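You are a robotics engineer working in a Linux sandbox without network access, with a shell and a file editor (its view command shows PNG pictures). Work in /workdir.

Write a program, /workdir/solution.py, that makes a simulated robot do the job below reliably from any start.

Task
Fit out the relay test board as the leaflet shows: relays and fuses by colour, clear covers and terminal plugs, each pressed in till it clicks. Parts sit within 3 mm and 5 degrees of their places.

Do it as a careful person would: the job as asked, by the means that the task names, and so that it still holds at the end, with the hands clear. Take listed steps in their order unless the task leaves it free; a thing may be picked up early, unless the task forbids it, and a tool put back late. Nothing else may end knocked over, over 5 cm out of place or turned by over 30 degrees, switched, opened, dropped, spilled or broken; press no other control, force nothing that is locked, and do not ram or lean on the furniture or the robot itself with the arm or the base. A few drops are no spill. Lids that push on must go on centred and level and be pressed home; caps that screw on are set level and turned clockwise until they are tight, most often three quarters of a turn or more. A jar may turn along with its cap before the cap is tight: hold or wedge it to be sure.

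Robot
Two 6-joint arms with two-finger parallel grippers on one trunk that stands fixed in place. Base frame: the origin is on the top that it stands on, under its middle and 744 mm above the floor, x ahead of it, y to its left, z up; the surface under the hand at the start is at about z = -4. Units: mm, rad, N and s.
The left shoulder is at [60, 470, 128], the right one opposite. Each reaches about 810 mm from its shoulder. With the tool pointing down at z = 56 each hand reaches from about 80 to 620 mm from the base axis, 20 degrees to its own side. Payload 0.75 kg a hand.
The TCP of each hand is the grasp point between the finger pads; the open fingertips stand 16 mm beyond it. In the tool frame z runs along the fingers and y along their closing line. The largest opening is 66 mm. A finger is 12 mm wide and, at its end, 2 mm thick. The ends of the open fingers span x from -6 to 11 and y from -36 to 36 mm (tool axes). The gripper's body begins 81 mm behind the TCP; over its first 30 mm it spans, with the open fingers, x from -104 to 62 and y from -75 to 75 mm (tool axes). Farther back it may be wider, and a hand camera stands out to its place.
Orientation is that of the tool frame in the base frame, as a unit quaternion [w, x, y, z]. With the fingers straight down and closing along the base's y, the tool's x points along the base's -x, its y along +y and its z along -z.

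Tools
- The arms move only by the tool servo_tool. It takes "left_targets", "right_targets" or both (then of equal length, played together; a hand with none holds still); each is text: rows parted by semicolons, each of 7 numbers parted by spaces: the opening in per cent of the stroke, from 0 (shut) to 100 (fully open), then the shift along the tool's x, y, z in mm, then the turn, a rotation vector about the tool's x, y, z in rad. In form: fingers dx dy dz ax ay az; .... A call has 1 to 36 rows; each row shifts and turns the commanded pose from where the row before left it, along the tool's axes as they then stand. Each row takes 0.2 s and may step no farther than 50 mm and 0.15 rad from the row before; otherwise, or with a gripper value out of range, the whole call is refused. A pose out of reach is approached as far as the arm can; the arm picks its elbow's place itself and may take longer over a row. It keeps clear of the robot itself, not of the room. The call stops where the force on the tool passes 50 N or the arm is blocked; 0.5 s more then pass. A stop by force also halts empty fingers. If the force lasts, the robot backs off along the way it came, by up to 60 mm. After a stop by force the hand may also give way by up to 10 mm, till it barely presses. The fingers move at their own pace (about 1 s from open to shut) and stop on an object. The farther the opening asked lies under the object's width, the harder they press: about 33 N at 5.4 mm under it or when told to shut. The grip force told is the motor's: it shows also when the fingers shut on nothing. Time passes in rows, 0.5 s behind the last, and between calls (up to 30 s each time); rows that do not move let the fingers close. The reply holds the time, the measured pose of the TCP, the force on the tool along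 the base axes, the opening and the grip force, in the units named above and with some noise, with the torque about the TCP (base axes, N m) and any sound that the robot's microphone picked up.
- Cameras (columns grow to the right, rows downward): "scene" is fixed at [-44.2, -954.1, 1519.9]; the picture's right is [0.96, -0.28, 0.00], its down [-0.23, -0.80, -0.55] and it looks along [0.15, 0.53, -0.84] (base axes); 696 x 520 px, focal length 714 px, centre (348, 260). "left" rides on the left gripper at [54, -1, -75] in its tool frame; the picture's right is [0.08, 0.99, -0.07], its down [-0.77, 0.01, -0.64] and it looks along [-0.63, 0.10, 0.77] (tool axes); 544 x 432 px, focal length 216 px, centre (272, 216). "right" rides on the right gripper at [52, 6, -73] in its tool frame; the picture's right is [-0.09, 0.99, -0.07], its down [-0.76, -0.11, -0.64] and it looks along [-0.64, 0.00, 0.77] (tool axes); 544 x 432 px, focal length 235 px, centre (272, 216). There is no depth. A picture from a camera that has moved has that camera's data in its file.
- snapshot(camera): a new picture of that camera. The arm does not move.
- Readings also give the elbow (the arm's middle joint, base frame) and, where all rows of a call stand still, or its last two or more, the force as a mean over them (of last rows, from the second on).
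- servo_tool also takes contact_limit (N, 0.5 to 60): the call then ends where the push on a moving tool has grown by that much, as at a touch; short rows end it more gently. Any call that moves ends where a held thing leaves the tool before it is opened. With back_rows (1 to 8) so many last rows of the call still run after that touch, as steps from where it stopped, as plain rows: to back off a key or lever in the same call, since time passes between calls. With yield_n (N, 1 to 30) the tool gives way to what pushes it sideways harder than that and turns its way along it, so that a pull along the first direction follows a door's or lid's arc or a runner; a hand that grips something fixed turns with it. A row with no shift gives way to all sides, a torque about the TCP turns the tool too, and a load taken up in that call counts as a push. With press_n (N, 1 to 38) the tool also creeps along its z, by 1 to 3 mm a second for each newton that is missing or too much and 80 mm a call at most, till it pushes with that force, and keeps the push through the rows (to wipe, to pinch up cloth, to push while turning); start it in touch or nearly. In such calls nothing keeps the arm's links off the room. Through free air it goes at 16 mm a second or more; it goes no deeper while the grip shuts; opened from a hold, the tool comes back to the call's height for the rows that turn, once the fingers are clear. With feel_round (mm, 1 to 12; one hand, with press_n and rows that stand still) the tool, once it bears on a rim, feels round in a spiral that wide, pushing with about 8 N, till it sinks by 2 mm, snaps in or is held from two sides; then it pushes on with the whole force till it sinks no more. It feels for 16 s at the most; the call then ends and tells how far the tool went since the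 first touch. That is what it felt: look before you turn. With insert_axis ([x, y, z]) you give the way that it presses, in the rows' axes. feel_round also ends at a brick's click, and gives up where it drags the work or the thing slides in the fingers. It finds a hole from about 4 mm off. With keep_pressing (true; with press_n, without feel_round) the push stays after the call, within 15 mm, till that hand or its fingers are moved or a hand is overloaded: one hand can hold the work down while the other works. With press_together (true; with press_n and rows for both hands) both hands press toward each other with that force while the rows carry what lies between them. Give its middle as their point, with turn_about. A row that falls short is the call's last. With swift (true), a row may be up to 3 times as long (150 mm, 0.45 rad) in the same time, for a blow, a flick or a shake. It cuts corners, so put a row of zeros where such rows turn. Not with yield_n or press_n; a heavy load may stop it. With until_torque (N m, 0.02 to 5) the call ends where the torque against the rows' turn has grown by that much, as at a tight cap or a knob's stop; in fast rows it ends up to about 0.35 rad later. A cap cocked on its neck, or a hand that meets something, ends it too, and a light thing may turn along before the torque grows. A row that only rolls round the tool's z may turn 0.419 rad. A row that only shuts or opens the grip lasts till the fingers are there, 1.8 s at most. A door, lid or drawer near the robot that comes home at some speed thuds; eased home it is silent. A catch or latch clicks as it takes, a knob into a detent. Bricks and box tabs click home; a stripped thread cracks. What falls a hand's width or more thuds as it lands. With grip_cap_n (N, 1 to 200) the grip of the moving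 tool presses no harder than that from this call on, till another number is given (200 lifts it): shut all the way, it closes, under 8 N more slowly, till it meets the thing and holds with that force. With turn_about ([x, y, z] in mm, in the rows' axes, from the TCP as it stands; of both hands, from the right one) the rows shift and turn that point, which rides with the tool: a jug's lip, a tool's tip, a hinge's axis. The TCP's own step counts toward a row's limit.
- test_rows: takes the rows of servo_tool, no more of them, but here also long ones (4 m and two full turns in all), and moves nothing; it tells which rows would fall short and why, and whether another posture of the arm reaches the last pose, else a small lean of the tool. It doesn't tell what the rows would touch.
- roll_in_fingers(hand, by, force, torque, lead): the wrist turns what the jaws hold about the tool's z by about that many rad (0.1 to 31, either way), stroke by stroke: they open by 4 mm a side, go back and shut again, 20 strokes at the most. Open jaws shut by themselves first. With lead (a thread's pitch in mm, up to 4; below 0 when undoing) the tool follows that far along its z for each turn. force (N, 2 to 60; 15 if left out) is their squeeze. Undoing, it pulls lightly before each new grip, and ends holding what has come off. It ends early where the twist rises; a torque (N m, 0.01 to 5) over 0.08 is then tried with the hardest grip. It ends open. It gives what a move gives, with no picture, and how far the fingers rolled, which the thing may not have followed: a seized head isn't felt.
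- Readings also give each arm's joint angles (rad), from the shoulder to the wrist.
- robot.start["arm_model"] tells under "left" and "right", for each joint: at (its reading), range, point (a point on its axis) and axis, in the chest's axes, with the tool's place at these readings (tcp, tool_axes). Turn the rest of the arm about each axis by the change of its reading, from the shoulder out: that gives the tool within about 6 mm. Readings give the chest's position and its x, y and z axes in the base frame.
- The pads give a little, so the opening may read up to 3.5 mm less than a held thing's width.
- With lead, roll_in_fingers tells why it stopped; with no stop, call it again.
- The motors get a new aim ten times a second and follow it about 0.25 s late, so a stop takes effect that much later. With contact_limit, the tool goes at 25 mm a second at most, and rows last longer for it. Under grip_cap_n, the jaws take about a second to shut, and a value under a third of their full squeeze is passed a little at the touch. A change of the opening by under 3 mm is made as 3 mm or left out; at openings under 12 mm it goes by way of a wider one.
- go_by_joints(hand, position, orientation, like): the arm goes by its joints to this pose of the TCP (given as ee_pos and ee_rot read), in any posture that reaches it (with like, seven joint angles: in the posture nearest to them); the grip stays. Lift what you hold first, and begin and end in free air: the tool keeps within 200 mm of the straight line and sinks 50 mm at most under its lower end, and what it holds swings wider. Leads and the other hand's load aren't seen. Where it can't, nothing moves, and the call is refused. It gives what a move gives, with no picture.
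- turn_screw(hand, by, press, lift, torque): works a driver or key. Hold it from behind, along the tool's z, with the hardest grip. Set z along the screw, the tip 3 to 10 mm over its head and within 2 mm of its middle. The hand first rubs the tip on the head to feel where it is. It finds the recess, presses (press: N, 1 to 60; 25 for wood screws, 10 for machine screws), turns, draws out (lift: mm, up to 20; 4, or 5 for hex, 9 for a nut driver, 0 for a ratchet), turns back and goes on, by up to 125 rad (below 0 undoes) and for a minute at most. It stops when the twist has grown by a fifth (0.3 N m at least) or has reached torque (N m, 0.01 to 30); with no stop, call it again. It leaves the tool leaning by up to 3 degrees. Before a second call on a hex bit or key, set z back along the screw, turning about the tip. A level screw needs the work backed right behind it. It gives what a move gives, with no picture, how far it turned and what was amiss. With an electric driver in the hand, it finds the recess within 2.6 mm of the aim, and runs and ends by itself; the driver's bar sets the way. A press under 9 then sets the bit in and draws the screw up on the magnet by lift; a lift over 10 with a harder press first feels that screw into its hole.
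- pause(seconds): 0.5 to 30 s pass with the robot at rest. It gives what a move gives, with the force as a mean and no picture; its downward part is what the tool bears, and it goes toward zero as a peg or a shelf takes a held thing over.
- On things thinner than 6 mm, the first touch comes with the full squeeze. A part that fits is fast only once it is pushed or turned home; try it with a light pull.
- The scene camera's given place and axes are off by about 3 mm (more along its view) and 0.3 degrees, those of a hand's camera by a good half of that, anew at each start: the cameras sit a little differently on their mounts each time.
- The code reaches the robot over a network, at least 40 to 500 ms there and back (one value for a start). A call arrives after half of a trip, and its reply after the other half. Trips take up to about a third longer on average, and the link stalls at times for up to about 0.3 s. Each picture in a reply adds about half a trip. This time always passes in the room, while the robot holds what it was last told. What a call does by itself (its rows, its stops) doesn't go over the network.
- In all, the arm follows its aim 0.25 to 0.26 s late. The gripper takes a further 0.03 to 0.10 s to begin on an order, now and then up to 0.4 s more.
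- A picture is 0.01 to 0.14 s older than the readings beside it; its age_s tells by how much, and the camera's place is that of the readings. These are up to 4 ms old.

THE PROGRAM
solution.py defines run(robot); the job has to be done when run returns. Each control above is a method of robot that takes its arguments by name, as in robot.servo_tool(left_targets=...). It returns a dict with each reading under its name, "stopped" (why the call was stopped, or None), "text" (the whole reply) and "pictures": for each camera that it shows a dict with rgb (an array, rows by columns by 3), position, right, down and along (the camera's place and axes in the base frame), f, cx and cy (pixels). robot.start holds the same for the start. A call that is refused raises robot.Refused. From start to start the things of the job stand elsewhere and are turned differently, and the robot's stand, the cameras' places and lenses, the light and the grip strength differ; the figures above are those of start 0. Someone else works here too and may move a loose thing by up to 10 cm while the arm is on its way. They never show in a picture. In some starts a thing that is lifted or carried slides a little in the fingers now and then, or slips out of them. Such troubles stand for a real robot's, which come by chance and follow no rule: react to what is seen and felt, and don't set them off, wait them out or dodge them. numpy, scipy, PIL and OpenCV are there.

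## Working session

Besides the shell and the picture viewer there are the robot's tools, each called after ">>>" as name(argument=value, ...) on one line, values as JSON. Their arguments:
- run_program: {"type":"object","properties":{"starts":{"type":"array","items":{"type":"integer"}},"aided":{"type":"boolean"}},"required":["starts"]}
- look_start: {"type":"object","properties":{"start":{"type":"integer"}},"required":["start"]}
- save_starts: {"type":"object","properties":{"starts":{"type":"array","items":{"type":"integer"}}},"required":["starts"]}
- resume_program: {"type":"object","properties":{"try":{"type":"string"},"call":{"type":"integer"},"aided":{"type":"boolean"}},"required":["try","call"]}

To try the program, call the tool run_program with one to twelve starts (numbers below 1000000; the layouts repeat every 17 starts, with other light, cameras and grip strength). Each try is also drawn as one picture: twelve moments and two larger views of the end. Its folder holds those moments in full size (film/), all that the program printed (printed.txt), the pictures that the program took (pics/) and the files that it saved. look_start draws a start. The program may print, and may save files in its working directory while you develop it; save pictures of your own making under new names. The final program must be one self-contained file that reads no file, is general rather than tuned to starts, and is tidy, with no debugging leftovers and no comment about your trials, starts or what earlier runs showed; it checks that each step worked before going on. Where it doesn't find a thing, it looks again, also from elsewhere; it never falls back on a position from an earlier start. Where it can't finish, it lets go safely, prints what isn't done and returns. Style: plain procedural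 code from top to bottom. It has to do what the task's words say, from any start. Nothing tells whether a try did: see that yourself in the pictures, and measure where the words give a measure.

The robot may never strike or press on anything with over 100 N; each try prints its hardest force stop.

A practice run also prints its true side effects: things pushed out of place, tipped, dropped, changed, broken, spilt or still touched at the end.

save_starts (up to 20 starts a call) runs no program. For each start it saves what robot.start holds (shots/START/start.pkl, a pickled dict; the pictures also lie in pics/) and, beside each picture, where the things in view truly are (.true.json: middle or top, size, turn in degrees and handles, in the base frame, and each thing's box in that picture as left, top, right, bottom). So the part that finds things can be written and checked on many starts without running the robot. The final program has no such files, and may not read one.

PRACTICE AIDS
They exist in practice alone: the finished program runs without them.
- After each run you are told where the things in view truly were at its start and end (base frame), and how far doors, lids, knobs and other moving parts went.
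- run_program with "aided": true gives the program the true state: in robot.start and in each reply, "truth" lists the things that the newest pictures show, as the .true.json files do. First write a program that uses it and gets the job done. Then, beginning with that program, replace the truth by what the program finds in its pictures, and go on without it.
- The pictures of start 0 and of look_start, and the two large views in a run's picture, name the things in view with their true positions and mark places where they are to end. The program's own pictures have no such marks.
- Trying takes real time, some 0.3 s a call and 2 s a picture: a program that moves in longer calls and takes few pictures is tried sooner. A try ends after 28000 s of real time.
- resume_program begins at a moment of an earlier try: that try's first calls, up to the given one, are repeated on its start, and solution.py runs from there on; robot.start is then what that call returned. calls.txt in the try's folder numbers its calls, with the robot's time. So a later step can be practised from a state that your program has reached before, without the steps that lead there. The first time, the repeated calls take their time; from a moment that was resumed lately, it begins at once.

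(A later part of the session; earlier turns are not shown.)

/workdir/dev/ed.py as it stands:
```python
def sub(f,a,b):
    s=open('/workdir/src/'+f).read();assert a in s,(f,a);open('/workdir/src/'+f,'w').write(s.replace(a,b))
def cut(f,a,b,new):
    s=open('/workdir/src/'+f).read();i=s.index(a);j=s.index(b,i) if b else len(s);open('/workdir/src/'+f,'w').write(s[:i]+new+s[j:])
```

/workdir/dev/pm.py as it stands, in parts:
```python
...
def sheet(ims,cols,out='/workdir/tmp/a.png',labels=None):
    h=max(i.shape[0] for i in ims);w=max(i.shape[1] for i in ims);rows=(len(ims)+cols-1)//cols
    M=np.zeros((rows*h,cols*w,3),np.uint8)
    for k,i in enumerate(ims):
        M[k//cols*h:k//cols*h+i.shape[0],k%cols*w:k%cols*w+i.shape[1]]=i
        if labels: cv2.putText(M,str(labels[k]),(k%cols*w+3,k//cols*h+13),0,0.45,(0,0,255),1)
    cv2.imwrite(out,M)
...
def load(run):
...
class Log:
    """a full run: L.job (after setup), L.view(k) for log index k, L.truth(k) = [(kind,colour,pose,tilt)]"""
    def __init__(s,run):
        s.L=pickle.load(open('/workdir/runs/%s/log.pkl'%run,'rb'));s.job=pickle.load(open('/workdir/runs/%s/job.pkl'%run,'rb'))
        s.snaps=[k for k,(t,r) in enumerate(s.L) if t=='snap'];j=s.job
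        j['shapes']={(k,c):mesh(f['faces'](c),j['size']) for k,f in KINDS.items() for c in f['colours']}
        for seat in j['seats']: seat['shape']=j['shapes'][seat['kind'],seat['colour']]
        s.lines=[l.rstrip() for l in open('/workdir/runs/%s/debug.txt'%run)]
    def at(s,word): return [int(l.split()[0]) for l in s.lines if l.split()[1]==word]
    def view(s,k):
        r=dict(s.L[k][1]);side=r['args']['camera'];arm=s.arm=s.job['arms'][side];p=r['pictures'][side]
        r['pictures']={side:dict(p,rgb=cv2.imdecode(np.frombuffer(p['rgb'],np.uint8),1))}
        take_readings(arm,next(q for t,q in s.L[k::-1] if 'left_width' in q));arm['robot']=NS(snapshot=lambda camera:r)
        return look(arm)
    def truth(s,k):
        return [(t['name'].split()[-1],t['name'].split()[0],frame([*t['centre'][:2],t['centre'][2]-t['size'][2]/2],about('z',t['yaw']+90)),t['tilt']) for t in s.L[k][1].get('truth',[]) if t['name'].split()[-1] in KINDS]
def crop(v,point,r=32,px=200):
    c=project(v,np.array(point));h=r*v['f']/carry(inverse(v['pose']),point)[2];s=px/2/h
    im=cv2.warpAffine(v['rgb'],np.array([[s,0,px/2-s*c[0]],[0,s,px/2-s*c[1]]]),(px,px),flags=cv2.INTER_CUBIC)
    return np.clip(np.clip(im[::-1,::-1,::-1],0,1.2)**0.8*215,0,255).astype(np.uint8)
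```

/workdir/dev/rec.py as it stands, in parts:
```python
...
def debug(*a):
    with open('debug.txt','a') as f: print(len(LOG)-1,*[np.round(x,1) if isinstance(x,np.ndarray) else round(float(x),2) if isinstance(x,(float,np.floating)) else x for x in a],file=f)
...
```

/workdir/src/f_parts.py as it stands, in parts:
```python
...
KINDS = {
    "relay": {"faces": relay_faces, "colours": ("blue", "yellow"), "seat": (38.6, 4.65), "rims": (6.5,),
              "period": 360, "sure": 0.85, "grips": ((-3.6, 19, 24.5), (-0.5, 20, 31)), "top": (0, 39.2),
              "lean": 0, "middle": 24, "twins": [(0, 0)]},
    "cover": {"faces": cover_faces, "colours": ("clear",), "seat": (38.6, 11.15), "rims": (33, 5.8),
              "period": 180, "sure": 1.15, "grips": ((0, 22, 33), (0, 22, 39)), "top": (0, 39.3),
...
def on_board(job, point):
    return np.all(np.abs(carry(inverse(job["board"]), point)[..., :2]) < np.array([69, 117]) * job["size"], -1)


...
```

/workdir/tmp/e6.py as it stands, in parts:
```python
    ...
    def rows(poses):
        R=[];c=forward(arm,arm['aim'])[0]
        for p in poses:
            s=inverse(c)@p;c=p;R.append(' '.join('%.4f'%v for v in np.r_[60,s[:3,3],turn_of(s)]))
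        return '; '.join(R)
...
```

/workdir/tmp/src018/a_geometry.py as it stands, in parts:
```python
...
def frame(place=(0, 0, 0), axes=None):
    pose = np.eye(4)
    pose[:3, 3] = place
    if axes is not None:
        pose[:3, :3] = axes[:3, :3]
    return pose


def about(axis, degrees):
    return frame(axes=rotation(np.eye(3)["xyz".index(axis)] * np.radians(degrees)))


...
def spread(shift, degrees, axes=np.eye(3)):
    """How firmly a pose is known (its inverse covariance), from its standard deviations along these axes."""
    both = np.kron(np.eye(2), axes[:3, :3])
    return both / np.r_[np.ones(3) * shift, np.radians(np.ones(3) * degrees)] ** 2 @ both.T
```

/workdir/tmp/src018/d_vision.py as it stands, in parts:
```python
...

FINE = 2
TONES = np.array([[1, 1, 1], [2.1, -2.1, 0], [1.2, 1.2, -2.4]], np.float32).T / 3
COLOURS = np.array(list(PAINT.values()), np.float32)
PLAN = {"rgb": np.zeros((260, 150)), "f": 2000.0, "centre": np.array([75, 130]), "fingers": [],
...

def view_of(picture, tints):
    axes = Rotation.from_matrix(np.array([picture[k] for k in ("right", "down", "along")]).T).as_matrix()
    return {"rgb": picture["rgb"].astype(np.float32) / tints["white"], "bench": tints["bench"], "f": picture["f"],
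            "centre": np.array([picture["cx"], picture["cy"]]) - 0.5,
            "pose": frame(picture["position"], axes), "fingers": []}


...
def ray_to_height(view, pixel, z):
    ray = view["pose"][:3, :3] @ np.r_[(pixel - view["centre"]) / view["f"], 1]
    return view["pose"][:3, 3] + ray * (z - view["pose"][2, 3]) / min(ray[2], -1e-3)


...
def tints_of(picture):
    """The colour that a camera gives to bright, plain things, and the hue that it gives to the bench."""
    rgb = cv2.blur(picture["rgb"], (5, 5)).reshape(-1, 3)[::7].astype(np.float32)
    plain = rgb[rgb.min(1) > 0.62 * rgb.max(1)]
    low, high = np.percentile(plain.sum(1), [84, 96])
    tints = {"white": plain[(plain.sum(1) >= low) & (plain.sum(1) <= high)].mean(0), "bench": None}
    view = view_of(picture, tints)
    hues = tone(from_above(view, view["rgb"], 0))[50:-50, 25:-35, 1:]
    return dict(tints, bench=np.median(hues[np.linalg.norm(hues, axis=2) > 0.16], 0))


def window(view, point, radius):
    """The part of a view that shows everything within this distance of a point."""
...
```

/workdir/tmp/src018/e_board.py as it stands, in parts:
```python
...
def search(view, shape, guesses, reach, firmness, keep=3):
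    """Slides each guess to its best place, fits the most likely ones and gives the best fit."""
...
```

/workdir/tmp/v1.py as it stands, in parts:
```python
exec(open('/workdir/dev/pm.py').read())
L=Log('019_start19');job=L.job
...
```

View /workdir/tmp/a.png

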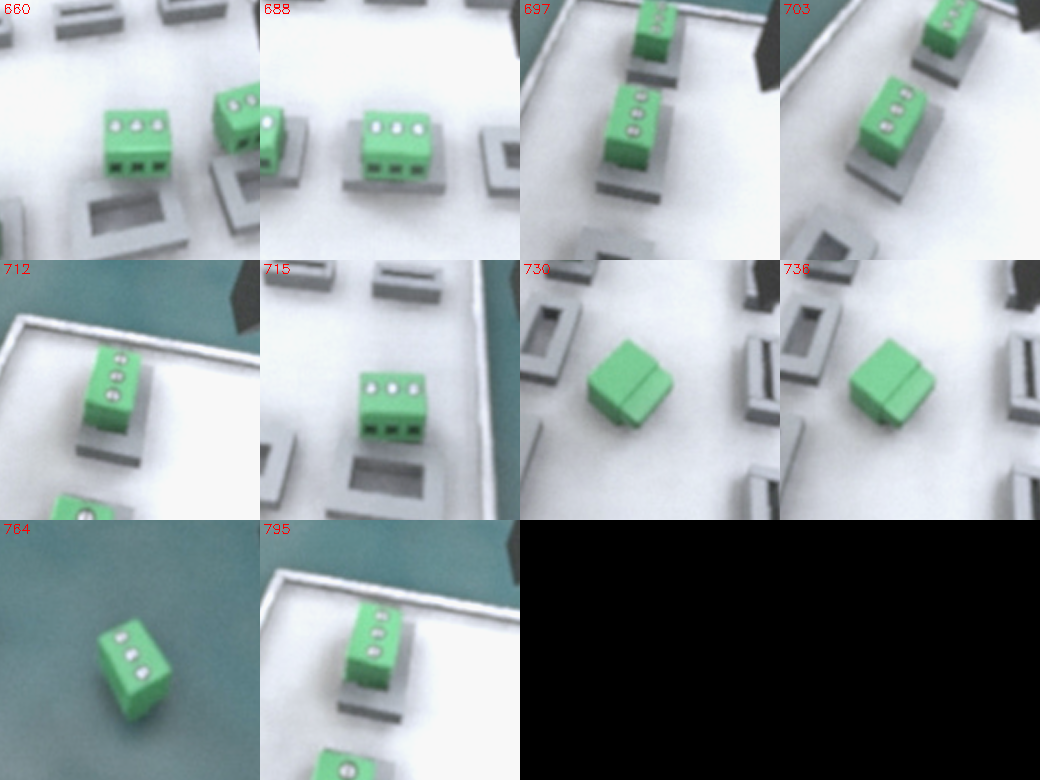

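```bash
cd /workdir && cat > tmp/s1.py <<'E'
import re,glob,numpy as np,collections
for d in sorted(glob.glob('/workdir/runs/01[6-9]_start*')):
    S=collections.defaultdict(list);kind=None;st=[]
    for l in open(d+'/debug.txt'):
        w=l.split()
        if w[1]=='===': kind=w[4]
        if w[1]=='study': st.append(float(w[2]))
        if w[1]=='inspect' and w[2]=='False':
            m=re.findall(r'-?\d+\.\d+(?:e-?\d+)?',l.split('T:')[0])
            if m: S[kind].append((float(m[0]),float(m[1])-float(m[0])))
    print(d[14:],'R%.2f L%.2f'%(np.mean(st[:4]),np.mean(st[4:])),' | '.join('%s %.2f %.2f min %.2f'%(k[0],*np.median(S[k],0),np.sum(S[k],1).min()) for k in S))
E
python tmp/s1.py
```

```text
016_start0 R0.60 L0.63 r 0.52 0.52 min 1.02 | c 0.84 0.87 min 1.70 | f 0.61 0.61 min 0.91 | p 0.59 0.64 min 1.19
016_start12 R0.60 L0.59 r 0.49 0.53 min 1.00 | c 0.73 0.86 min 1.48 | f 0.29 0.47 min 0.73 | p 0.56 0.59 min 1.12
016_start13 R0.58 L0.64 r 0.52 0.53 min 1.00 | c 0.79 0.80 min 1.47 | f 0.63 0.65 min 1.24 | p 0.60 0.62 min 1.19
016_start16 R0.58 L0.62 r 0.47 0.63 min 0.95 | c 0.75 0.94 min 1.65 | f 0.54 0.61 min 1.04 | p 0.57 0.63 min 1.17
016_start3 R0.55 L0.64 r 0.48 0.48 min 0.88 | c 0.89 0.96 min 1.50 | f 0.52 0.60 min 1.08 | p 0.46 0.58 min 1.02
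016_start5 R0.60 L0.62 r 0.48 0.49 min 0.87 | c 0.78 0.96 min 1.71 | f 0.54 0.61 min 1.08 | p 0.55 0.61 min 1.09
016_start7 R0.60 L0.58 r 0.49 0.50 min 0.97 | c 0.73 0.87 min 1.53 | f 0.46 0.60 min 1.03 | p 0.56 0.66 min 1.20
016_start8 R0.62 L0.63 r 0.49 0.52 min 0.86 | c 0.78 0.90 min 1.62 | f 0.60 0.65 min 1.10 | p 0.62 0.65 min 1.21
017_start1 R0.64 L0.57 r 0.47 0.46 min 0.92
017_start10 R0.58 L0.62 r 0.57 0.50 min 1.07
017_start11 R0.60 L0.64 r 0.56 0.52 min 0.93 | c 0.74 0.68 min 1.16 | f 0.52 0.62 min 1.10 | p 0.53 0.65 min 1.15
017_start14 R0.63 L0.66 r 0.52 0.47 min 0.99
017_start15 R0.55 L0.61 r 0.47 0.45 min 0.92
017_start17 R0.64 L0.65 r 0.50 0.44 min 0.94
017_start2 R0.59 L0.55 r 0.42 0.44 min 0.87
017_start3 R0.58 L0.66 r 0.50 0.35 min 0.85
017_start4 R0.59 L0.65 r 0.54 0.49 min 1.03
017_start6 R0.59 L0.67 r 0.58 0.45 min 1.02
017_start7 R0.62 L0.60 r 0.49 0.47 min 0.97
017_start9 R0.60 L0.68 r 0.56 0.56 min 1.05 | c 0.83 0.96 min 1.75 | f 0.51 0.66 min 0.95 | p 0.49 0.64 min 1.06
018_start17 R0.64 L0.66 r 0.53 0.50 min 0.99 | c 0.80 0.81 min 1.44 | f 0.56 0.61 min 1.15 | p 0.55 0.63 min 1.15
018_start18 R0.62 L0.66 r 0.54 0.54 min 1.00 | c 0.82 0.96 min 1.55 | f 0.43 0.52 min 0.88 | p 0.52 0.59 min 1.07
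018_start19 R0.43 L0.66 r 0.55 0.54 min 1.03 | c 0.82 0.96 min 1.72 | f 0.37 0.55 min 0.85
018_start20 R0.60 L0.67 r 0.59 0.53 min 1.06 | c 0.82 0.94 min 1.69 | f 0.58 0.68 min 1.23
018_start21 R0.58 L0.65 r 0.53 0.49 min 1.01 | c 0.80 0.89 min 1.44 | f 0.47 0.64 min 1.08 | p 0.49 0.64 min 1.10
018_start23 R0.58 L0.66 r 0.55 0.46 min 0.90 | c 0.84 0.96 min 1.75 | f 0.62 0.69 min 1.29 | p 0.55 0.64 min 1.18
018_start24 R0.63 L0.56 r 0.50 0.48 min 0.90 | c 0.83 0.94 min 1.66 | f 0.49 0.64 min 1.10 | p 0.48 0.64 min 1.10
018_start27 R0.66 L0.64 r 0.55 0.53 min 1.03 | c 0.82 0.89 min 1.32 | f 0.58 0.65 min 1.22
018_start3 R0.57 L0.67 r 0.52 0.45 min 0.94 | c 0.86 0.95 min 1.52 | f 0.51 0.62 min 1.03 | p 0.46 0.60 min 1.02
018_start31 R0.66 L0.64 r 0.52 0.43 min 0.86 | c 0.81 0.92 min 1.51 | f 0.54 0.65 min 1.14 | p 0.60 0.66 min 1.23
018_start32 R0.61 L0.56 r 0.50 0.47 min 0.91 | c 0.79 0.96 min 1.71 | f 0.39 0.55 min 0.83
018_start7 R0.61 L0.60 r 0.52 0.47 min 0.95 | c 0.70 0.85 min 1.24 | f 0.43 0.59 min 0.99 | p 0.57 0.66 min 1.23
019_start19 R0.46 L0.67 r 0.56 0.52 min 0.98 | c 0.82 0.95 min 1.71 | f 0.33 0.49 min 0.81 | p 0.39 0.52 min 0.90
019_start20 R0.60 L0.68 r 0.57 0.54 min 1.04 | c 0.82 0.95 min 1.71 | f 0.59 0.66 min 1.10 | p 0.53 0.62 min 1.14
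019_start22 R0.59 L0.65 r 0.51 0.47 min 0.75 | c 0.78 0.94 min 1.50 | f 0.50 0.61 min 1.05 | p 0.49 0.62 min 1.07
019_start25 R0.66 L0.64 r 0.52 0.48 min 0.87 | c 0.76 0.86 min 1.60 | f 0.58 0.66 min 1.21 | p 0.58 0.68 min 1.19
019_start26 R0.61 L0.58 r 0.54 0.53 min 1.05 | c 0.82 0.95 min 1.70 | f 0.50 0.65 min 1.08 | p 0.51 0.68 min 1.15
019_start27 R0.67 L0.63 r 0.54 0.52 min 1.02 | c 0.78 0.79 min 1.33 | f 0.57 0.63 min 0.62
019_start28 R0.61 L0.64 r 0.53 0.47 min 0.90 | c 0.76 0.92 min 1.61 | f 0.57 0.66 min 1.21 | p 0.55 0.64 min 1.13
019_start29 R0.59 L0.62 r 0.50 0.53 min 0.99 | c 0.73 0.87 min 1.60 | f 0.32 0.38 min 0.68 | p 0.49 0.54 min 0.98
019_start30 R0.62 L0.59 r 0.50 0.50 min 0.88 | c 0.68 0.88 min 1.21 | f 0.59 0.59 min 0.87 | p 0.54 0.62 min 1.13
019_start32 R0.60 L0.56 r 0.48 0.51 min 0.96 | c 0.79 0.96 min 1.74 | f 0.37 0.51 min 0.86 | p 0.49 0.65 min 1.10
019_start33 R0.52 L0.59 r 0.47 0.56 min 0.96 | c 0.79 0.93 min 1.64 | f 0.41 0.53 min 0.88 | p 0.38 0.57 min 0.89
019_start41 R0.61 L0.53 r 0.51 0.45 min 0.90 | c 0.80 0.92 min 1.68 | f 0.50 0.56 min 0.89 | p 0.42 0.56 min 0.91
```

```bash
cd /workdir && ls shots | wc -l && cat > tmp/s2.py <<'E'
import glob,pickle,numpy as np,cv2
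def blur_of(rgb):
    g=rgb.astype(np.float32).mean(2)
    sl=[np.hypot(cv2.Sobel(b,-1,1,0),cv2.Sobel(b,-1,0,1)) for b in (g,cv2.GaussianBlur(g,(0,0),1.5))]
    ridge=(sl[1]>np.percentile(sl[1],98))&(cv2.Canny(cv2.GaussianBlur(g,(0,0),1).astype(np.uint8),30,60)>0)
    R=np.median(sl[0][ridge]/sl[1][ridge])
    n=np.median(np.abs(g-cv2.blur(g,(3,3))))
    return 1.5/np.sqrt(R*R-1),n
seen=set();rows=[]
for d in sorted(glob.glob('/workdir/runs/01[6-9]_start*'))[::-1]:
    n=d.split('start')[1]
    if n in seen: continue
    seen.add(n)
    st=[float(l.split()[2]) for l in open(d+'/debug.txt') if l.split()[1]=='study']
    S=pickle.load(open(d+'/log.pkl','rb'))[0][1]
    for side,q in (('right',st[:4]),('left',st[4:])):
        p=S['pictures'][side];rows.append((*blur_of(p['rgb']),np.mean(q),int(n),side,p['f'],np.percentile(p['rgb'],95)))
for r in sorted(rows): print('%.2f n%.2f q%.2f %d %s f%d w%d'%r,end=' | ')
E
python tmp/s2.py
```

```text
20
0.63 n1.26 q0.64 11 left f228 w218 | 0.65 n0.81 q0.66 25 right f227 w223 | 0.65 n1.26 q0.66 23 left f253 w211 | 0.66 n1.04 q0.68 20 left f210 w234 | 0.67 n0.74 q0.64 13 left f224 w210 | 0.67 n0.89 q0.68 9 left f219 w213 | 0.68 n1.30 q0.67 6 left f212 w220 | 0.68 n1.00 q0.63 0 left f216 w182 | 0.68 n0.56 q0.64 17 right f225 w255 | 0.68 n0.85 q0.58 23 right f224 w221 | 0.68 n0.56 q0.67 3 left f206 w199 | 0.69 n1.00 q0.58 16 right f250 w253 | 0.71 n1.48 q0.58 10 right f225 w185 | 0.71 n0.52 q0.67 27 right f229 w203 | 0.71 n0.96 q0.66 17 left f260 w254 | 0.72 n1.37 q0.64 1 right f243 w198 | 0.72 n0.74 q0.66 31 right f261 w223 | 0.73 n1.22 q0.64 28 left f238 w204 | 0.73 n0.78 q0.62 8 right f230 w215 | 0.73 n1.26 q0.59 2 right f252 w236 | 0.74 n1.44 q0.65 4 left f210 w202 | 0.74 n1.59 q0.62 30 right f214 w217 | 0.75 n1.52 q0.64 25 left f229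 w211 | 0.76 n0.74 q0.62 10 left f232 w175 | 0.76 n0.70 q0.62 18 right f236 w232 | 0.77 n0.93 q0.67 19 left f248 w227 | 0.77 n0.56 q0.66 18 left f257 w215 | 0.77 n1.44 q0.66 14 left f220 w244 | 0.78 n0.70 q0.64 31 left f252 w239 | 0.78 n0.81 q0.65 22 left f243 w251 | 0.78 n0.85 q0.63 8 left f219 w200 | 0.78 n1.22 q0.58 26 left f229 w219 | 0.79 n0.56 q0.63 24 right f221 w202 | 0.79 n1.07 q0.65 21 left f229 w209 | 0.79 n0.48 q0.60 12 right f228 w221 | 0.80 n1.30 q0.58 13 right f260 w166 | 0.80 n0.81 q0.59 29 right f220 w203 | 0.80 n0.63 q0.62 16 left f246 w255 | 0.81 n1.00 q0.60 0 right f234 w193 | 0.81 n0.85 q0.63 14 right f259 w227 | 0.85 n0.52 q0.63 27 left f234 w215 | 0.85 n1.15 q0.61 28 right f211 w165 | 0.86 n1.15 q0.60 32 right f243 w221 | 0.87 n1.19 q0.60 20 right f259 w219 | 0.87 n0.85 q0.62 5 left f224 w225 | 0.89 n1.22 q0.60 5 right f233 w240 | 0.89 n1.19 q0.61 7 right f240 w228 | 0.90 n0.81 q0.59 22 right f216 w213 | 0.91 n0.59 q0.61 41 right f227 w220 | 0.92 n1.04 q0.62 29 left f230 w185 | 0.92 n0.67 q0.60 11 right f239 w209 | 0.92 n0.70 q0.59 12 left f220 w206 | 0.93 n0.48 q0.61 15 left f245 w232 | 0.93 n1.37 q0.59 4 right f255 w201 | 0.94 n0.96 q0.60 9 right f243 w215 | 0.96 n1.15 q0.57 3 right f211 w226 | 0.97 n0.74 q0.60 7 left f243 w186 | 0.97 n0.81 q0.61 26 right f238 w219 | 0.99 n0.70 q0.59 33 left f231 w211 | 0.99 n1.44 q0.57 1 left f211 w215 | 0.99 n0.70 q0.59 30 left f225 w222 | 0.99 n0.81 q0.58 21 right f248 w206 | 1.00 n0.78 q0.59 6 right f216 w219 | 1.02 n0.52 q0.55 15 right f211 w195 | 1.03 n1.04 q0.56 32 left f212 w206 | 1.03 n0.56 q0.53 41 left f217 w200 | 1.03 n0.74 q0.55 2 left f219 w197 | 1.07 n0.59 q0.56 24 left f248 w206 | 1.14 n1.19 q0.52 33 right f212 w197 | 1.22 n0.63 q0.46 19 right f210 w187 | 
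```

```bash
cd /workdir && cp -r src tmp/src019 && cat > tmp/e.py <<'E'
exec(open('/workdir/dev/ed.py').read())
sub('d_vision.py','''def view_of(picture, tints):
    axes = Rotation.from_matrix(np.array([picture[k] for k in ("right", "down", "along")]).T).as_matrix()
    return {"rgb": picture["rgb"].astype(np.float32) / tints["white"], "bench": tints["bench"], "f": picture["f"],
            "centre": np.array([picture["cx"], picture["cy"]]) - 0.5,
            "pose": frame(picture["position"], axes), "fingers": []}
''','''def blur_of(rgb):
    """How wide a camera draws a sharp edge, judged by how much more blur it takes to flatten the edges."""
    grey = rgb.astype(np.float32).mean(2)
    before, after = [np.hypot(cv2.Sobel(image, -1, 1, 0), cv2.Sobel(image, -1, 0, 1))
                     for image in (grey, cv2.GaussianBlur(grey, (0, 0), 1.5))]
    edges = (after > np.percentile(after, 98)) & (cv2.Canny(np.uint8(cv2.GaussianBlur(grey, (0, 0), 1)), 30, 60) > 0)
    return 1.5 / np.sqrt(max(np.median(before[edges] / after[edges]) ** 2 - 1, 1))


def view_of(picture, tints):
    """A picture with its colour cast taken out, and sharpened if its camera is a soft one."""
    axes = Rotation.from_matrix(np.array([picture[k] for k in ("right", "down", "along")]).T).as_matrix()
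    rgb = soft = picture["rgb"].astype(np.float32) / tints["white"]
    for _ in range(2 * (tints["blur"] > CRISP + 0.05)):
        rgb = rgb + soft - cv2.GaussianBlur(rgb, (0, 0), np.sqrt(tints["blur"] ** 2 - CRISP ** 2))
    return {"rgb": np.maximum(rgb, 0), "bench": tints["bench"], "f": picture["f"], "fingers": [],
            "centre": np.array([picture["cx"], picture["cy"]]) - 0.5, "pose": frame(picture["position"], axes)}
''')
sub('d_vision.py','FINE = 2\n','FINE = 2\nCRISP = 0.75\n')
sub('d_vision.py','''"bench": None}''','''"bench": None,
             "blur": blur_of(picture["rgb"])}''')
sub('d_vision.py','''"""The colour that a camera gives to bright, plain things, and the hue that it gives to the bench."""''','''"""The colour that a camera gives to bright, plain things, the hue that it gives to the bench, and its blur."""''')
E
python tmp/e.py; python - <<'E'
s=open('/workdir/dev/pm.py').read()
s=s.replace("        s.lines=[","        for side,a in j['arms'].items(): a['tints']['blur']=blur_of(s.L[0][1]['pictures'][side]['rgb'])\n        s.lines=[")
open('/workdir/dev/pm.py','w').write(s)
E
cat > tmp/v2.py <<'E'
exec(open('/workdir/dev/pm.py').read())
import collections
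ims=[];lab=[]
for run in sys.argv[1:]:
  L=Log(run);job=L.job
  for CRISP in (9,0.75,0.6):
    S=collections.defaultdict(list)
    for k in L.at('study'):
        v=L.view(k);S['b'+L.arm['side'][0]].append((search(v,job['plate'],[job['board']],10,spread(8,3))['quality'],0))
    for k in L.at('inspect'):
        v=L.view(k);T=[t for t in L.truth(k) if t[3]<6]
        if not T: continue
        c=ray_to_height(v,v['centre']+(0,-0.42*v['f']),15)
        t=min(T,key=lambda t:np.linalg.norm(t[2][:3,3]-c))
        if np.linalg.norm((t[2][:3,3]-c)[:2])>25 or on_board(job,c) or len(S[t[0]])>=4: continue
        w=window(v,t[2][:3,3]+(0,0,15),55);col=t[1] if t[0] in('relay','fuse') else KINDS[t[0]]['colours'][0]
        f=search(w,job['shapes'][t[0],col],[t[2]@about('y',KINDS[t[0]]['lean'])],20,spread((6,6,3),(1,1,12)))
        S[t[0]].append((f['quality'],f['score']-f['quality']))
        if CRISP==0.75 and t[0] in('fuse','plug') and len(S[t[0]])<4: ims.append(crop(v,f['pose'][:3,3]+(0,0,17),30,170));lab.append('%s %.2f %.2f'%(run[9:],*S[t[0]][-1]))
    print(run,CRISP,' | '.join('%s %.2f %.2f'%(k,*np.mean(S[k],0)) for k in S if S[k]),flush=True)
sheet(ims,6,labels=lab)
E
python tmp/v2.py 019_start19 019_start33 019_start29 019_start32 016_start12
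```

```text
019_start19 9 br 0.46 0.00 | bl 0.66 0.00 | relay 0.52 0.52 | cover 0.79 0.93 | fuse 0.33 0.50 | plug 0.35 0.53
019_start19 0.75 br 0.49 0.00 | bl 0.66 0.00 | relay 0.52 0.52 | cover 0.79 0.93 | fuse 0.38 0.53 | plug 0.43 0.54
019_start19 0.6 br 0.49 0.00 | bl 0.67 0.00 | relay 0.53 0.53 | cover 0.80 0.93 | fuse 0.39 0.53 | plug 0.43 0.54
019_start33 9 br 0.51 0.00 | bl 0.58 0.00 | relay 0.47 0.60 | cover 0.77 0.89 | fuse 0.39 0.53 | plug 0.37 0.58
019_start33 0.75 br 0.53 0.00 | bl 0.60 0.00 | relay 0.50 0.61 | cover 0.80 0.89 | fuse 0.44 0.55 | plug 0.45 0.59
019_start33 0.6 br 0.54 0.00 | bl 0.61 0.00 | relay 0.50 0.61 | cover 0.82 0.90 | fuse 0.45 0.55 | plug 0.47 0.59
019_start29 9 br 0.59 0.00 | bl 0.62 0.00 | relay 0.50 0.50 | cover 0.70 0.87 | fuse 0.30 0.40 | plug 0.49 0.54
019_start29 0.75 br 0.59 0.00 | bl 0.63 0.00 | relay 0.51 0.51 | cover 0.72 0.87 | fuse 0.30 0.40 | plug 0.49 0.54
019_start29 0.6 br 0.60 0.00 | bl 0.64 0.00 | relay 0.52 0.51 | cover 0.73 0.87 | fuse 0.31 0.41 | plug 0.51 0.55
019_start32 9 br 0.60 0.00 | bl 0.56 0.00 | relay 0.49 0.55 | cover 0.78 0.94 | fuse 0.38 0.54 | plug 0.50 0.63
019_start32 0.75 br 0.61 0.00 | bl 0.58 0.00 | relay 0.49 0.55 | cover 0.78 0.94 | fuse 0.44 0.56 | plug 0.56 0.64
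019_start32 0.6 br 0.61 0.00 | bl 0.59 0.00 | relay 0.50 0.55 | cover 0.80 0.94 | fuse 0.46 0.57 | plug 0.57 0.65
016_start12 9 br 0.62 0.00 | bl 0.60 0.00 | relay 0.50 0.52 | cover 0.67 0.85 | fuse 0.30 0.48 | plug 0.51 0.59
016_start12 0.75 br 0.62 0.00 | bl 0.61 0.00 | relay 0.52 0.52 | cover 0.69 0.85 | fuse 0.30 0.48 | plug 0.51 0.59
016_start12 0.6 br 0.62 0.00 | bl 0.62 0.00 | relay 0.53 0.53 | cover 0.71 0.85 | fuse 0.33 0.49 | plug 0.53 0.59
```

View /workdir/tmp/a.png

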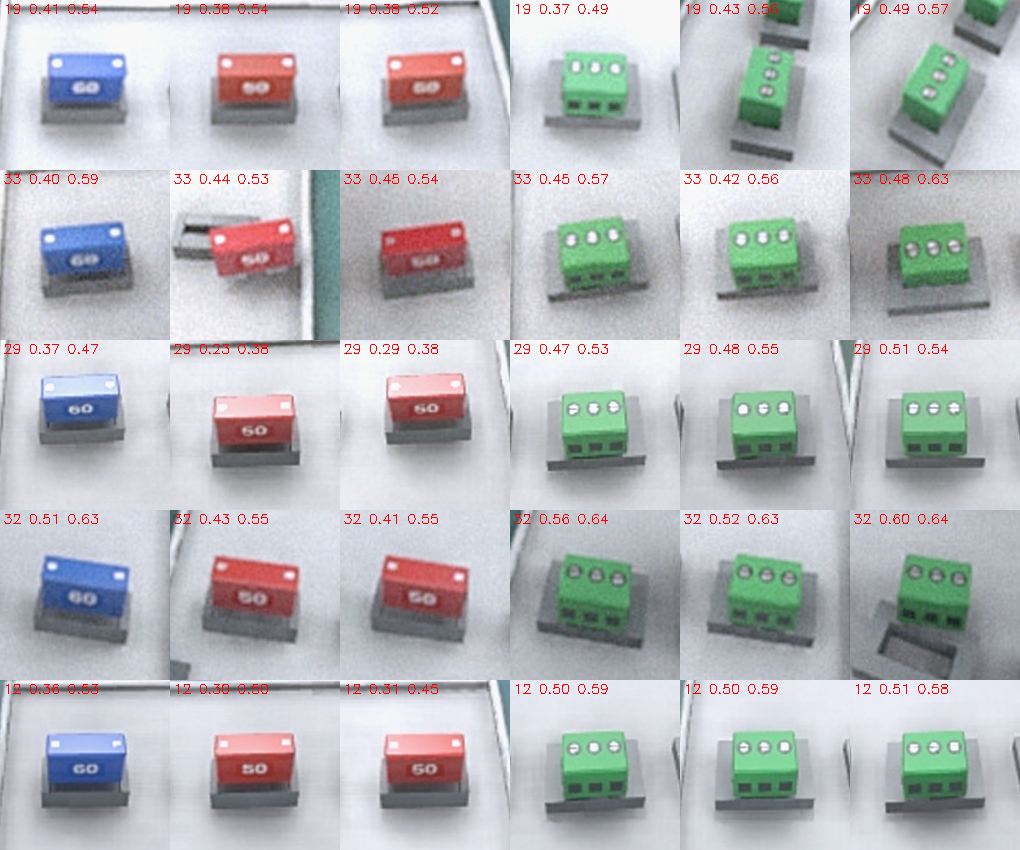

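```bash
cd /workdir && cat dev/held.py tmp/mk.py tmp/ch.py; ls -la tmp/*.pkl
```

```text
# episodes(run): one per grip: inspect/near/held/gauge picture indices + truth; used to test see_held offline
def episodes(L):
    ev=[(int(l.split()[0]),l.split()[1],l) for l in L.lines];out=[];cur={}
    for k,w,l in ev:
        if w=='===': cur={'seat':' '.join(l.split()[3:6]),'insp':None,'near':[],'gauge':[],'held':None}
        if w=='inspect': cur['insp']=k;cur['astray']=l.split()[2]=='True'
        if w=='plan': cur['grasp']=eval(re.search(r"\('(left|right)', (\(.*?\))",l)[2])
        if w=='near': cur['near'].append(k)
        if w=='grip': cur['grip']=k
        if w=='held': cur['held']=k;out.append(cur)
        if w=='gauge': cur['gauge'].append(k)
    return out
def true_seats(L):
    """true centre of each seat's part and the true heading, from the last truths"""
    T=[]
    for k in L.snaps[-3:][::-1]+L.snaps[-12:-3][::-1]:
        for t in L.L[k][1]['truth']:
            if t['name'].split()[-1] in KINDS and t['tilt']<4 and not any(u['name']==t['name'] and np.linalg.norm(np.subtract(u['centre'],t['centre']))<30 for u in T): T.append(t)
    j=L.job;A=[];B=[]
    for s in j['seats']:
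        p=carry(j['board']@s['place'],(0,0,HALF[s['kind']]*j['size']))
        c=[t for t in T if t['name'].split()[-1]==s['kind'] and np.linalg.norm(t['centre']-p)<18]
        if c: A.append(p);B.append(c[0]['centre'])
    A,B=np.array(A),np.array(B);m=A.mean(0)
    f=lambda x,P:(P-m)@rotation((0,0,x[3])).T*(1+x[4])+m+x[:3]
    x=least_squares(lambda x:(f(x,A)-B).ravel(),np.zeros(5),loss='soft_l1').x
    return (lambda P:(np.array(P)-m-x[:3])@rotation((0,0,x[3]))/(1+x[4])+m),x,np.abs(f(x,A)-B).max()
HALF={'relay':19.9,'cover':19.65,'fuse':16.2,'plug':12.6}
# cache: per episode, cropped views + truth in the world frame
exec(open('/workdir/dev/pm.py').read());exec(open('/workdir/dev/held.py').read())
debug=lambda *a:0
for run in sys.argv[1:]:
    L=Log(run);back,x,res=true_seats(L);j=L.job;out=[]
    for e in episodes(L):
        if not e['gauge'] or e['insp'] is None: continue
        s=next(s for s in j['seats'] if s['name']==e['seat']);S=j['board']@s['place'];h=np.array([0,0,HALF[s['kind']]*j['size']])
        def pic(k,board=False):
            v=L.view(k);tool=L.arm['pose'];tip=carry(tool,TIP)
            T=[t for t in L.L[k][1]['truth'] if t['name'].split()[-1]==s['kind']]
            t=min(T,key=lambda t:np.linalg.norm(back(t['centre'])-tip));d={'k':k,'tool':tool,'tilt':t['tilt'],'yaw':t['yaw']+90-np.degrees(x[3]),'centre':back(t['centre'])}
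            if board:
                for q in j['seats']: q['done']=any(np.linalg.norm(back(u['centre'])-carry(j['board']@q['place'],(0,0,HALF[q['kind']]*j['size'])))<3 and u is not t and u['name'].split()[-1]==q['kind'] for u in L.L[k][1]['truth'])
                d['board']=see_board(j,v,dict(s,pose=tool@inverse(hold_of(s,e['grasp'])[0])));d['centre']=carry(d['board']@inverse(j['board']),d['centre']);d['done']=[q['done'] for q in j['seats']]
            w=window(v,tip if board or k==e['held'] else d['centre'],55);w['maps']=w['maps'].astype(np.float16);d['view']=w
            return d
        L.view(e['near'][-1]);take_readings(L.arm,L.L[e['grip']][1]);gt=L.arm['pose'];gw=L.arm['width']
        out.append(dict(e,kind=s['kind'],colour=s['colour'],place=s['place'],griptool=gt,gripwidth=gw,near=[pic(k) for k in e['near']],held=pic(e['held']),gauge=[pic(k,True) for k in e['gauge'][:5]]))
        for d in out[-1]['gauge']+[out[-1]['held']]: del d['view']['maps']
    pickle.dump(({k:j[k] for k in('size','seats','plate','board')},out),open('/workdir/tmp/ep_%s.pkl'%run,'wb'))
exec(open('/workdir/dev/pm.py').read());exec(open('/workdir/dev/held.py').read())
import glob
debug=lambda *a:0
old=see_held
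P0=dict(old=0,side=2.5,vert=7,pitch=8,lam=0.04,gain=1.22,shift=1.1);PAR=dict(P0)
def new(view, arm, part, others=(), hints=()):
    view, shape = window(view, carry(arm["pose"], TIP), 55), part["shape"]
    roll = 4 if part["kind"] == "relay" else 1.5
    plumb = arm["pose"] @ about("y", np.degrees(np.arcsin(-arm["pose"][2, 0])))
    firm, loose = spread((PAR['shift'], 0.5, PAR['shift']), (1, 1, roll), arm["pose"]), spread((PAR['side'], 0.5, PAR['vert']), (1.5, PAR['pitch'], roll), plumb)
    gripped, before = arm["pose"] @ part["gripped"], arm["pose"] @ part["held"]
    found = max((fit(view, shape, gripped, firm, others, pose, (4, 2)) for pose in (gripped, before)), key=quality_of)
    guesses = [before]
    if found["quality"] < 0.88 * part["clarity"]:
        guesses = [up(z) @ arm["pose"] @ frame(TIP + (x, 0, 0)) @ about("y", pitch) @ frame(-TIP) @ part["held"]
                   for x, z, pitch in product((0, -4, 4), (0, -4, 4, -8, 8, -12), (0, -10, 10))]
    slid = [fit(view, shape, gripped, loose, others, pose, (7, 3, 2)) for pose in [*guesses, *hints]]
    for s in slid: d=gap(gripped,s['pose']);s['score']=s['quality']*np.exp(-PAR['lam']*d@loose@d)
    slid=max(slid,key=score_of)
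    if slid["score"] > PAR['gain'] * found["quality"]:
        found, part["gripped"] = slid, inverse(arm["pose"]) @ slid["pose"]
    part["pose"], part["clarity"] = found["pose"], max(found["quality"], 0.95 * part["clarity"])
    part["held"] = inverse(arm["pose"]) @ part["pose"]
variants=eval(sys.argv[1]);slip=int(sys.argv[2]);R={i:[] for i in range(len(variants))}
for f in sorted(glob.glob('tmp/ep_01[78]*')):
    j,E=pickle.load(open(f,'rb'))
    for n,e in enumerate(E):
        kind=e['kind'];t0=e['near'][0]['tilt']
        if t0>5 and t0!=88 or (e['grasp']==(0,0) and n%2): continue
        shape=mesh(KINDS[kind]['faces'](e['colour']),j['size']);part=dict(kind=kind,shape=shape,astray=t0>5,colour=e['colour']);hold=hold_of(part,e['grasp'])[0]
        h=np.array([0,0,HALF[kind]*j['size']]);P=e['griptool']@inverse(hold);rng=np.random.default_rng(n)
        A=(about('z',heading(P))@about('y',KINDS[kind]['lean']))[:3,:3] if t0<6 else P[:3,:3]
        part['pose']=insp=nudged(frame(carry(P,h)-A@h,A),rng.normal(size=6)*(1.5,1.5,1.5,.012,.012,.03))
        for d in e['near']: d['view']['maps']=d['view']['maps'].astype(np.float32);part['pose']=see_near(d['view'],part,insp)['pose']
        note_grip({'pose':e['griptool']},part,hold)
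        S=inverse(e['griptool'])@up(rng.uniform(-6,12))@e['griptool']@frame(TIP+(rng.uniform(-2,2),0,0))@about('y',rng.uniform(-10,10))@frame(-TIP)
        for i,v in enumerate(variants):
            PAR.update(P0);PAR.update(v);p=dict(part);see=old if PAR['old'] else new;see(e['held']['view'],{'pose':e['held']['tool']},p)
            if slip: p['held']=S@p['held'];p['gripped']=S@p['gripped']
            for m,d in enumerate(e['gauge'][:2 if slip else 4]):
                g0=p['gripped'];see(d['view'],{'pose':d['tool']},p,[(j['plate'],d['board'])]);err=carry(p['pose'],h)-d['centre']
                R[i].append((kind,f[10:-4],d['k'],e['grasp'],np.linalg.norm(err[:2]),err[2],tilt(inverse(d['board'])@p['pose'])-d['tilt'],p['gripped'] is not g0,m))
    del E
for i,v in enumerate(variants):
    print(v)
    for kind in KINDS:
        D=np.array([r[4:8] for r in R[i] if r[0]==kind]);print('  ',kind,len(D),'rms',np.sqrt((D[:,:3]**2).mean(0)),'zmean %.1f'%D[:,1].mean(),'max',np.abs(D[:,:3]).max(0),'slid',D[:,3].sum())
    print('   bad',' '.join('%s%s:%d%s %.1f/%.1f/%.0f%s'%(r[0][0],r[1][6:],r[2],str(r[3]).replace(' ',''),*r[4:7],'S'*r[7]) for r in R[i] if r[4]>2.8 or abs(r[5])>3.5 or abs(r[6])>5)[:700])
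pickle.dump(R,open('tmp/R%d.pkl'%slip,'wb'))
-rw-r--r-- 1 agent agent     64079 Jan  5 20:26 tmp/R0.pkl
-rw-r--r-- 1 agent agent     45117 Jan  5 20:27 tmp/R1.pkl
-rw-r--r-- 1 agent agent      3063 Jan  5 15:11 tmp/boards.pkl
-rw-r--r-- 1 agent agent       566 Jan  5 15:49 tmp/cal0.pkl
-rw-r--r-- 1 agent agent       566 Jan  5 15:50 tmp/cal11.pkl
-rw-r--r-- 1 agent agent       566 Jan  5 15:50 tmp/cal12.pkl
-rw-r--r-- 1 agent agent       566 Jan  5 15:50 tmp/cal13.pkl
-rw-r--r-- 1 agent agent       566 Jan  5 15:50 tmp/cal14.pkl
-rw-r--r-- 1 agent agent       566 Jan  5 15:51 tmp/cal15.pkl
-rw-r--r-- 1 agent agent       566 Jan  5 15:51 tmp/cal16.pkl
-rw-r--r-- 1 agent agent       566 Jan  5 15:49 tmp/cal2.pkl
-rw-r--r-- 1 agent agent       566 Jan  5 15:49 tmp/cal3.pkl
-rw-r--r-- 1 agent agent       566 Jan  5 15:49 tmp/cal5.pkl
-rw-r--r-- 1 agent agent       566 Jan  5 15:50 tmp/cal7.pkl
-rw-r--r-- 1 agent agent       566 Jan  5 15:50 tmp/cal8.pkl
-rw-r--r-- 1 agent agent    421999 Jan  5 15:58 tmp/det0.pkl
-rw-r--r-- 1 agent agent    367495 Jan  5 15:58 tmp/det1.pkl
-rw-r--r-- 1 agent agent 103362541 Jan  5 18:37 tmp/ep_016_start0.pkl
-rw-r--r-- 1 agent agent  93070460 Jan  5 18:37 tmp/ep_016_start12.pkl
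-rw-r--r-- 1 agent agent 116971864 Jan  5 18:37 tmp/ep_016_start13.pkl
-rw-r--r-- 1 agent agent 112760468 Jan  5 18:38 tmp/ep_016_start16.pkl
-rw-r--r-- 1 agent agent  86467390 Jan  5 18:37 tmp/ep_016_start3.pkl
-rw-r--r-- 1 agent agent 104608564 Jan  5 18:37 tmp/ep_016_start5.pkl
-rw-r--r-- 1 agent agent 127860397 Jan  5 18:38 tmp/ep_016_start7.pkl
-rw-r--r-- 1 agent agent  99087428 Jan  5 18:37 tmp/ep_016_start8.pkl
-rw-r--r-- 1 agent agent 103488560 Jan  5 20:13 tmp/ep_017_start11.pkl
-rw-r--r-- 1 agent agent  90866895 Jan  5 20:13 tmp/ep_017_start9.pkl
-rw-r--r-- 1 agent agent 105162550 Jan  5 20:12 tmp/ep_018_start17.pkl
-rw-r--r-- 1 agent agent 103702123 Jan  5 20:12 tmp/ep_018_start18.pkl
-rw-r--r-- 1 agent agent  78046681 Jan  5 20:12 tmp/ep_018_start19.pkl
-rw-r--r-- 1 agent agent  59942952 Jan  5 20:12 tmp/ep_018_start20.pkl
-rw-r--r-- 1 agent agent 100987552 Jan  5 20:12 tmp/ep_018_start21.pkl
-rw-r--r-- 1 agent agent  88756367 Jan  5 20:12 tmp/ep_018_start23.pkl
-rw-r--r-- 1 agent agent  86040403 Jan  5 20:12 tmp/ep_018_start24.pkl
-rw-r--r-- 1 agent agent  59237151 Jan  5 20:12 tmp/ep_018_start27.pkl
-rw-r--r-- 1 agent agent  85455340 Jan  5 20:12 tmp/ep_018_start3.pkl
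-rw-r--r-- 1 agent agent 112260362 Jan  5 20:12 tmp/ep_018_start31.pkl
-rw-r--r-- 1 agent agent  73223078 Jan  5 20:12 tmp/ep_018_start32.pkl
-rw-r--r-- 1 agent agent  94655097 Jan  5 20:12 tmp/ep_018_start7.pkl
-rw-r--r-- 1 agent agent   2119625 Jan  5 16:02 tmp/job0.pkl
-rw-r--r-- 1 agent agent   2119189 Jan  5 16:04 tmp/job11.pkl
-rw-r--r-- 1 agent agent   2119407 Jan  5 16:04 tmp/job12.pkl
-rw-r--r-- 1 agent agent   2119843 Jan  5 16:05 tmp/job13.pkl
-rw-r--r-- 1 agent agent   2119189 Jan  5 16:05 tmp/job14.pkl
-rw-r--r-- 1 agent agent   2119189 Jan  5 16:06 tmp/job15.pkl
-rw-r--r-- 1 agent agent   2119398 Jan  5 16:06 tmp/job16.pkl
-rw-r--r-- 1 agent agent   2119189 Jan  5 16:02 tmp/job2.pkl
-rw-r--r-- 1 agent agent   2119398 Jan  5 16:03 tmp/job3.pkl
-rw-r--r-- 1 agent agent   2118971 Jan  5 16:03 tmp/job5.pkl
-rw-r--r-- 1 agent agent   2118971 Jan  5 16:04 tmp/job7.pkl
-rw-r--r-- 1 agent agent   2119407 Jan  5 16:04 tmp/job8.pkl
-rw-r--r-- 1 agent agent    168035 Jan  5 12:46 tmp/obs_board.pkl
-rw-r--r-- 1 agent agent     11310 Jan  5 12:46 tmp/obs_cover.pkl
-rw-r--r-- 1 agent agent     81906 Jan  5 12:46 tmp/obs_fuse.pkl
-rw-r--r-- 1 agent agent     77485 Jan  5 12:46 tmp/obs_plug.pkl
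-rw-r--r-- 1 agent agent     61563 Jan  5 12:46 tmp/obs_relay.pkl
```

```bash
cd /workdir && grep -h " plan " runs/01[6-9]_*/debug.txt | sed -E "s/.*\('[a-z]+', \(([-0-9]+), ([-0-9]+)\)\).*/\1,\2/" | sort | uniq -c | sort -rn | head -30 | tr '\n' ';'; for r in runs/01[6-9]_*; do awk -v r=${r:5} '$2=="==="{k=$5;n=$6} $2=="plan" && k=="fuse" && ($5=="(90," || $5=="(270,"){print r,$1,k,n,$3,$4,$5,$6}' $r/debug.txt; done | head -40
```

```text
    363 0,0;     37 0,-12;     24 0,45;     23 0,12;     20 90,45;     16 270,45;     16 180,0;     14 0,-90;     14 0,-22;     13 90,-45;     13 180,45;     13 0,-45;     10 90,0;     10 0,-32;      9 0,32;      9 0,22;      8 90,32;      8 90,22;      7 0,90;      6 90,12;      6 270,22;      6 270,0;      6 270,-22;      6 180,22;      5 90,-12;      5 270,-45;      5 180,90;      4 90,-90;      3 90,-32;      3 270,32;016_start3 415 fuse 1 14.76 ('right', (270, 22))
018_start19 332 fuse 1 16.22 ('left', (270, -32))
018_start32 304 fuse 3 14.96 ('right', (270, 22))
018_start32 419 fuse 4 16.29 ('left', (90, -32))
018_start32 437 fuse 4 16.26 ('left', (90, -32))
018_start32 455 fuse 4 16.15 ('left', (270, -32))
019_start19 469 fuse 1 104.89 ('left', (90, -45))
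019_start19 492 fuse 1 133.26 ('left', (270, -45))
019_start19 519 fuse 1 100.23 ('left', (90, 45))
019_start19 541 fuse 1 99.89 ('left', (90, 45))
019_start19 563 fuse 1 100.05 ('left', (90, 45))
019_start28 571 fuse 3 131.42 ('right', (90, 45))
019_start28 599 fuse 3 131.54 ('right', (270, 45))
019_start28 627 fuse 3 131.4 ('right', (270, 45))
019_start28 655 fuse 3 131.52 ('right', (270, 45))
019_start28 683 fuse 3 131.59 ('right', (270, 45))
019_start28 709 fuse 3 131.5 ('right', (270, 45))
019_start28 739 fuse 3 131.65 ('right', (270, 45))
019_start28 1073 fuse 3 130.79 ('right', (270, 45))
019_start28 1103 fuse 3 130.99 ('right', (270, 45))
019_start28 1131 fuse 3 130.92 ('right', (270, 45))
019_start28 1161 fuse 3 130.93 ('right', (270, 45))
019_start28 1191 fuse 3 130.88 ('right', (270, 45))
019_start28 1219 fuse 3 130.75 ('right', (270, 45))
019_start28 1249 fuse 3 131.03 ('right', (90, 45))
019_start28 1279 fuse 3 131.13 ('right', (90, 45))
019_start32 506 fuse 4 60.04 ('left', (270, -32))
019_start32 979 fuse 1 188.57 ('left', (90, 90))
019_start32 1010 fuse 1 82.36 ('right', (90, -45))
```

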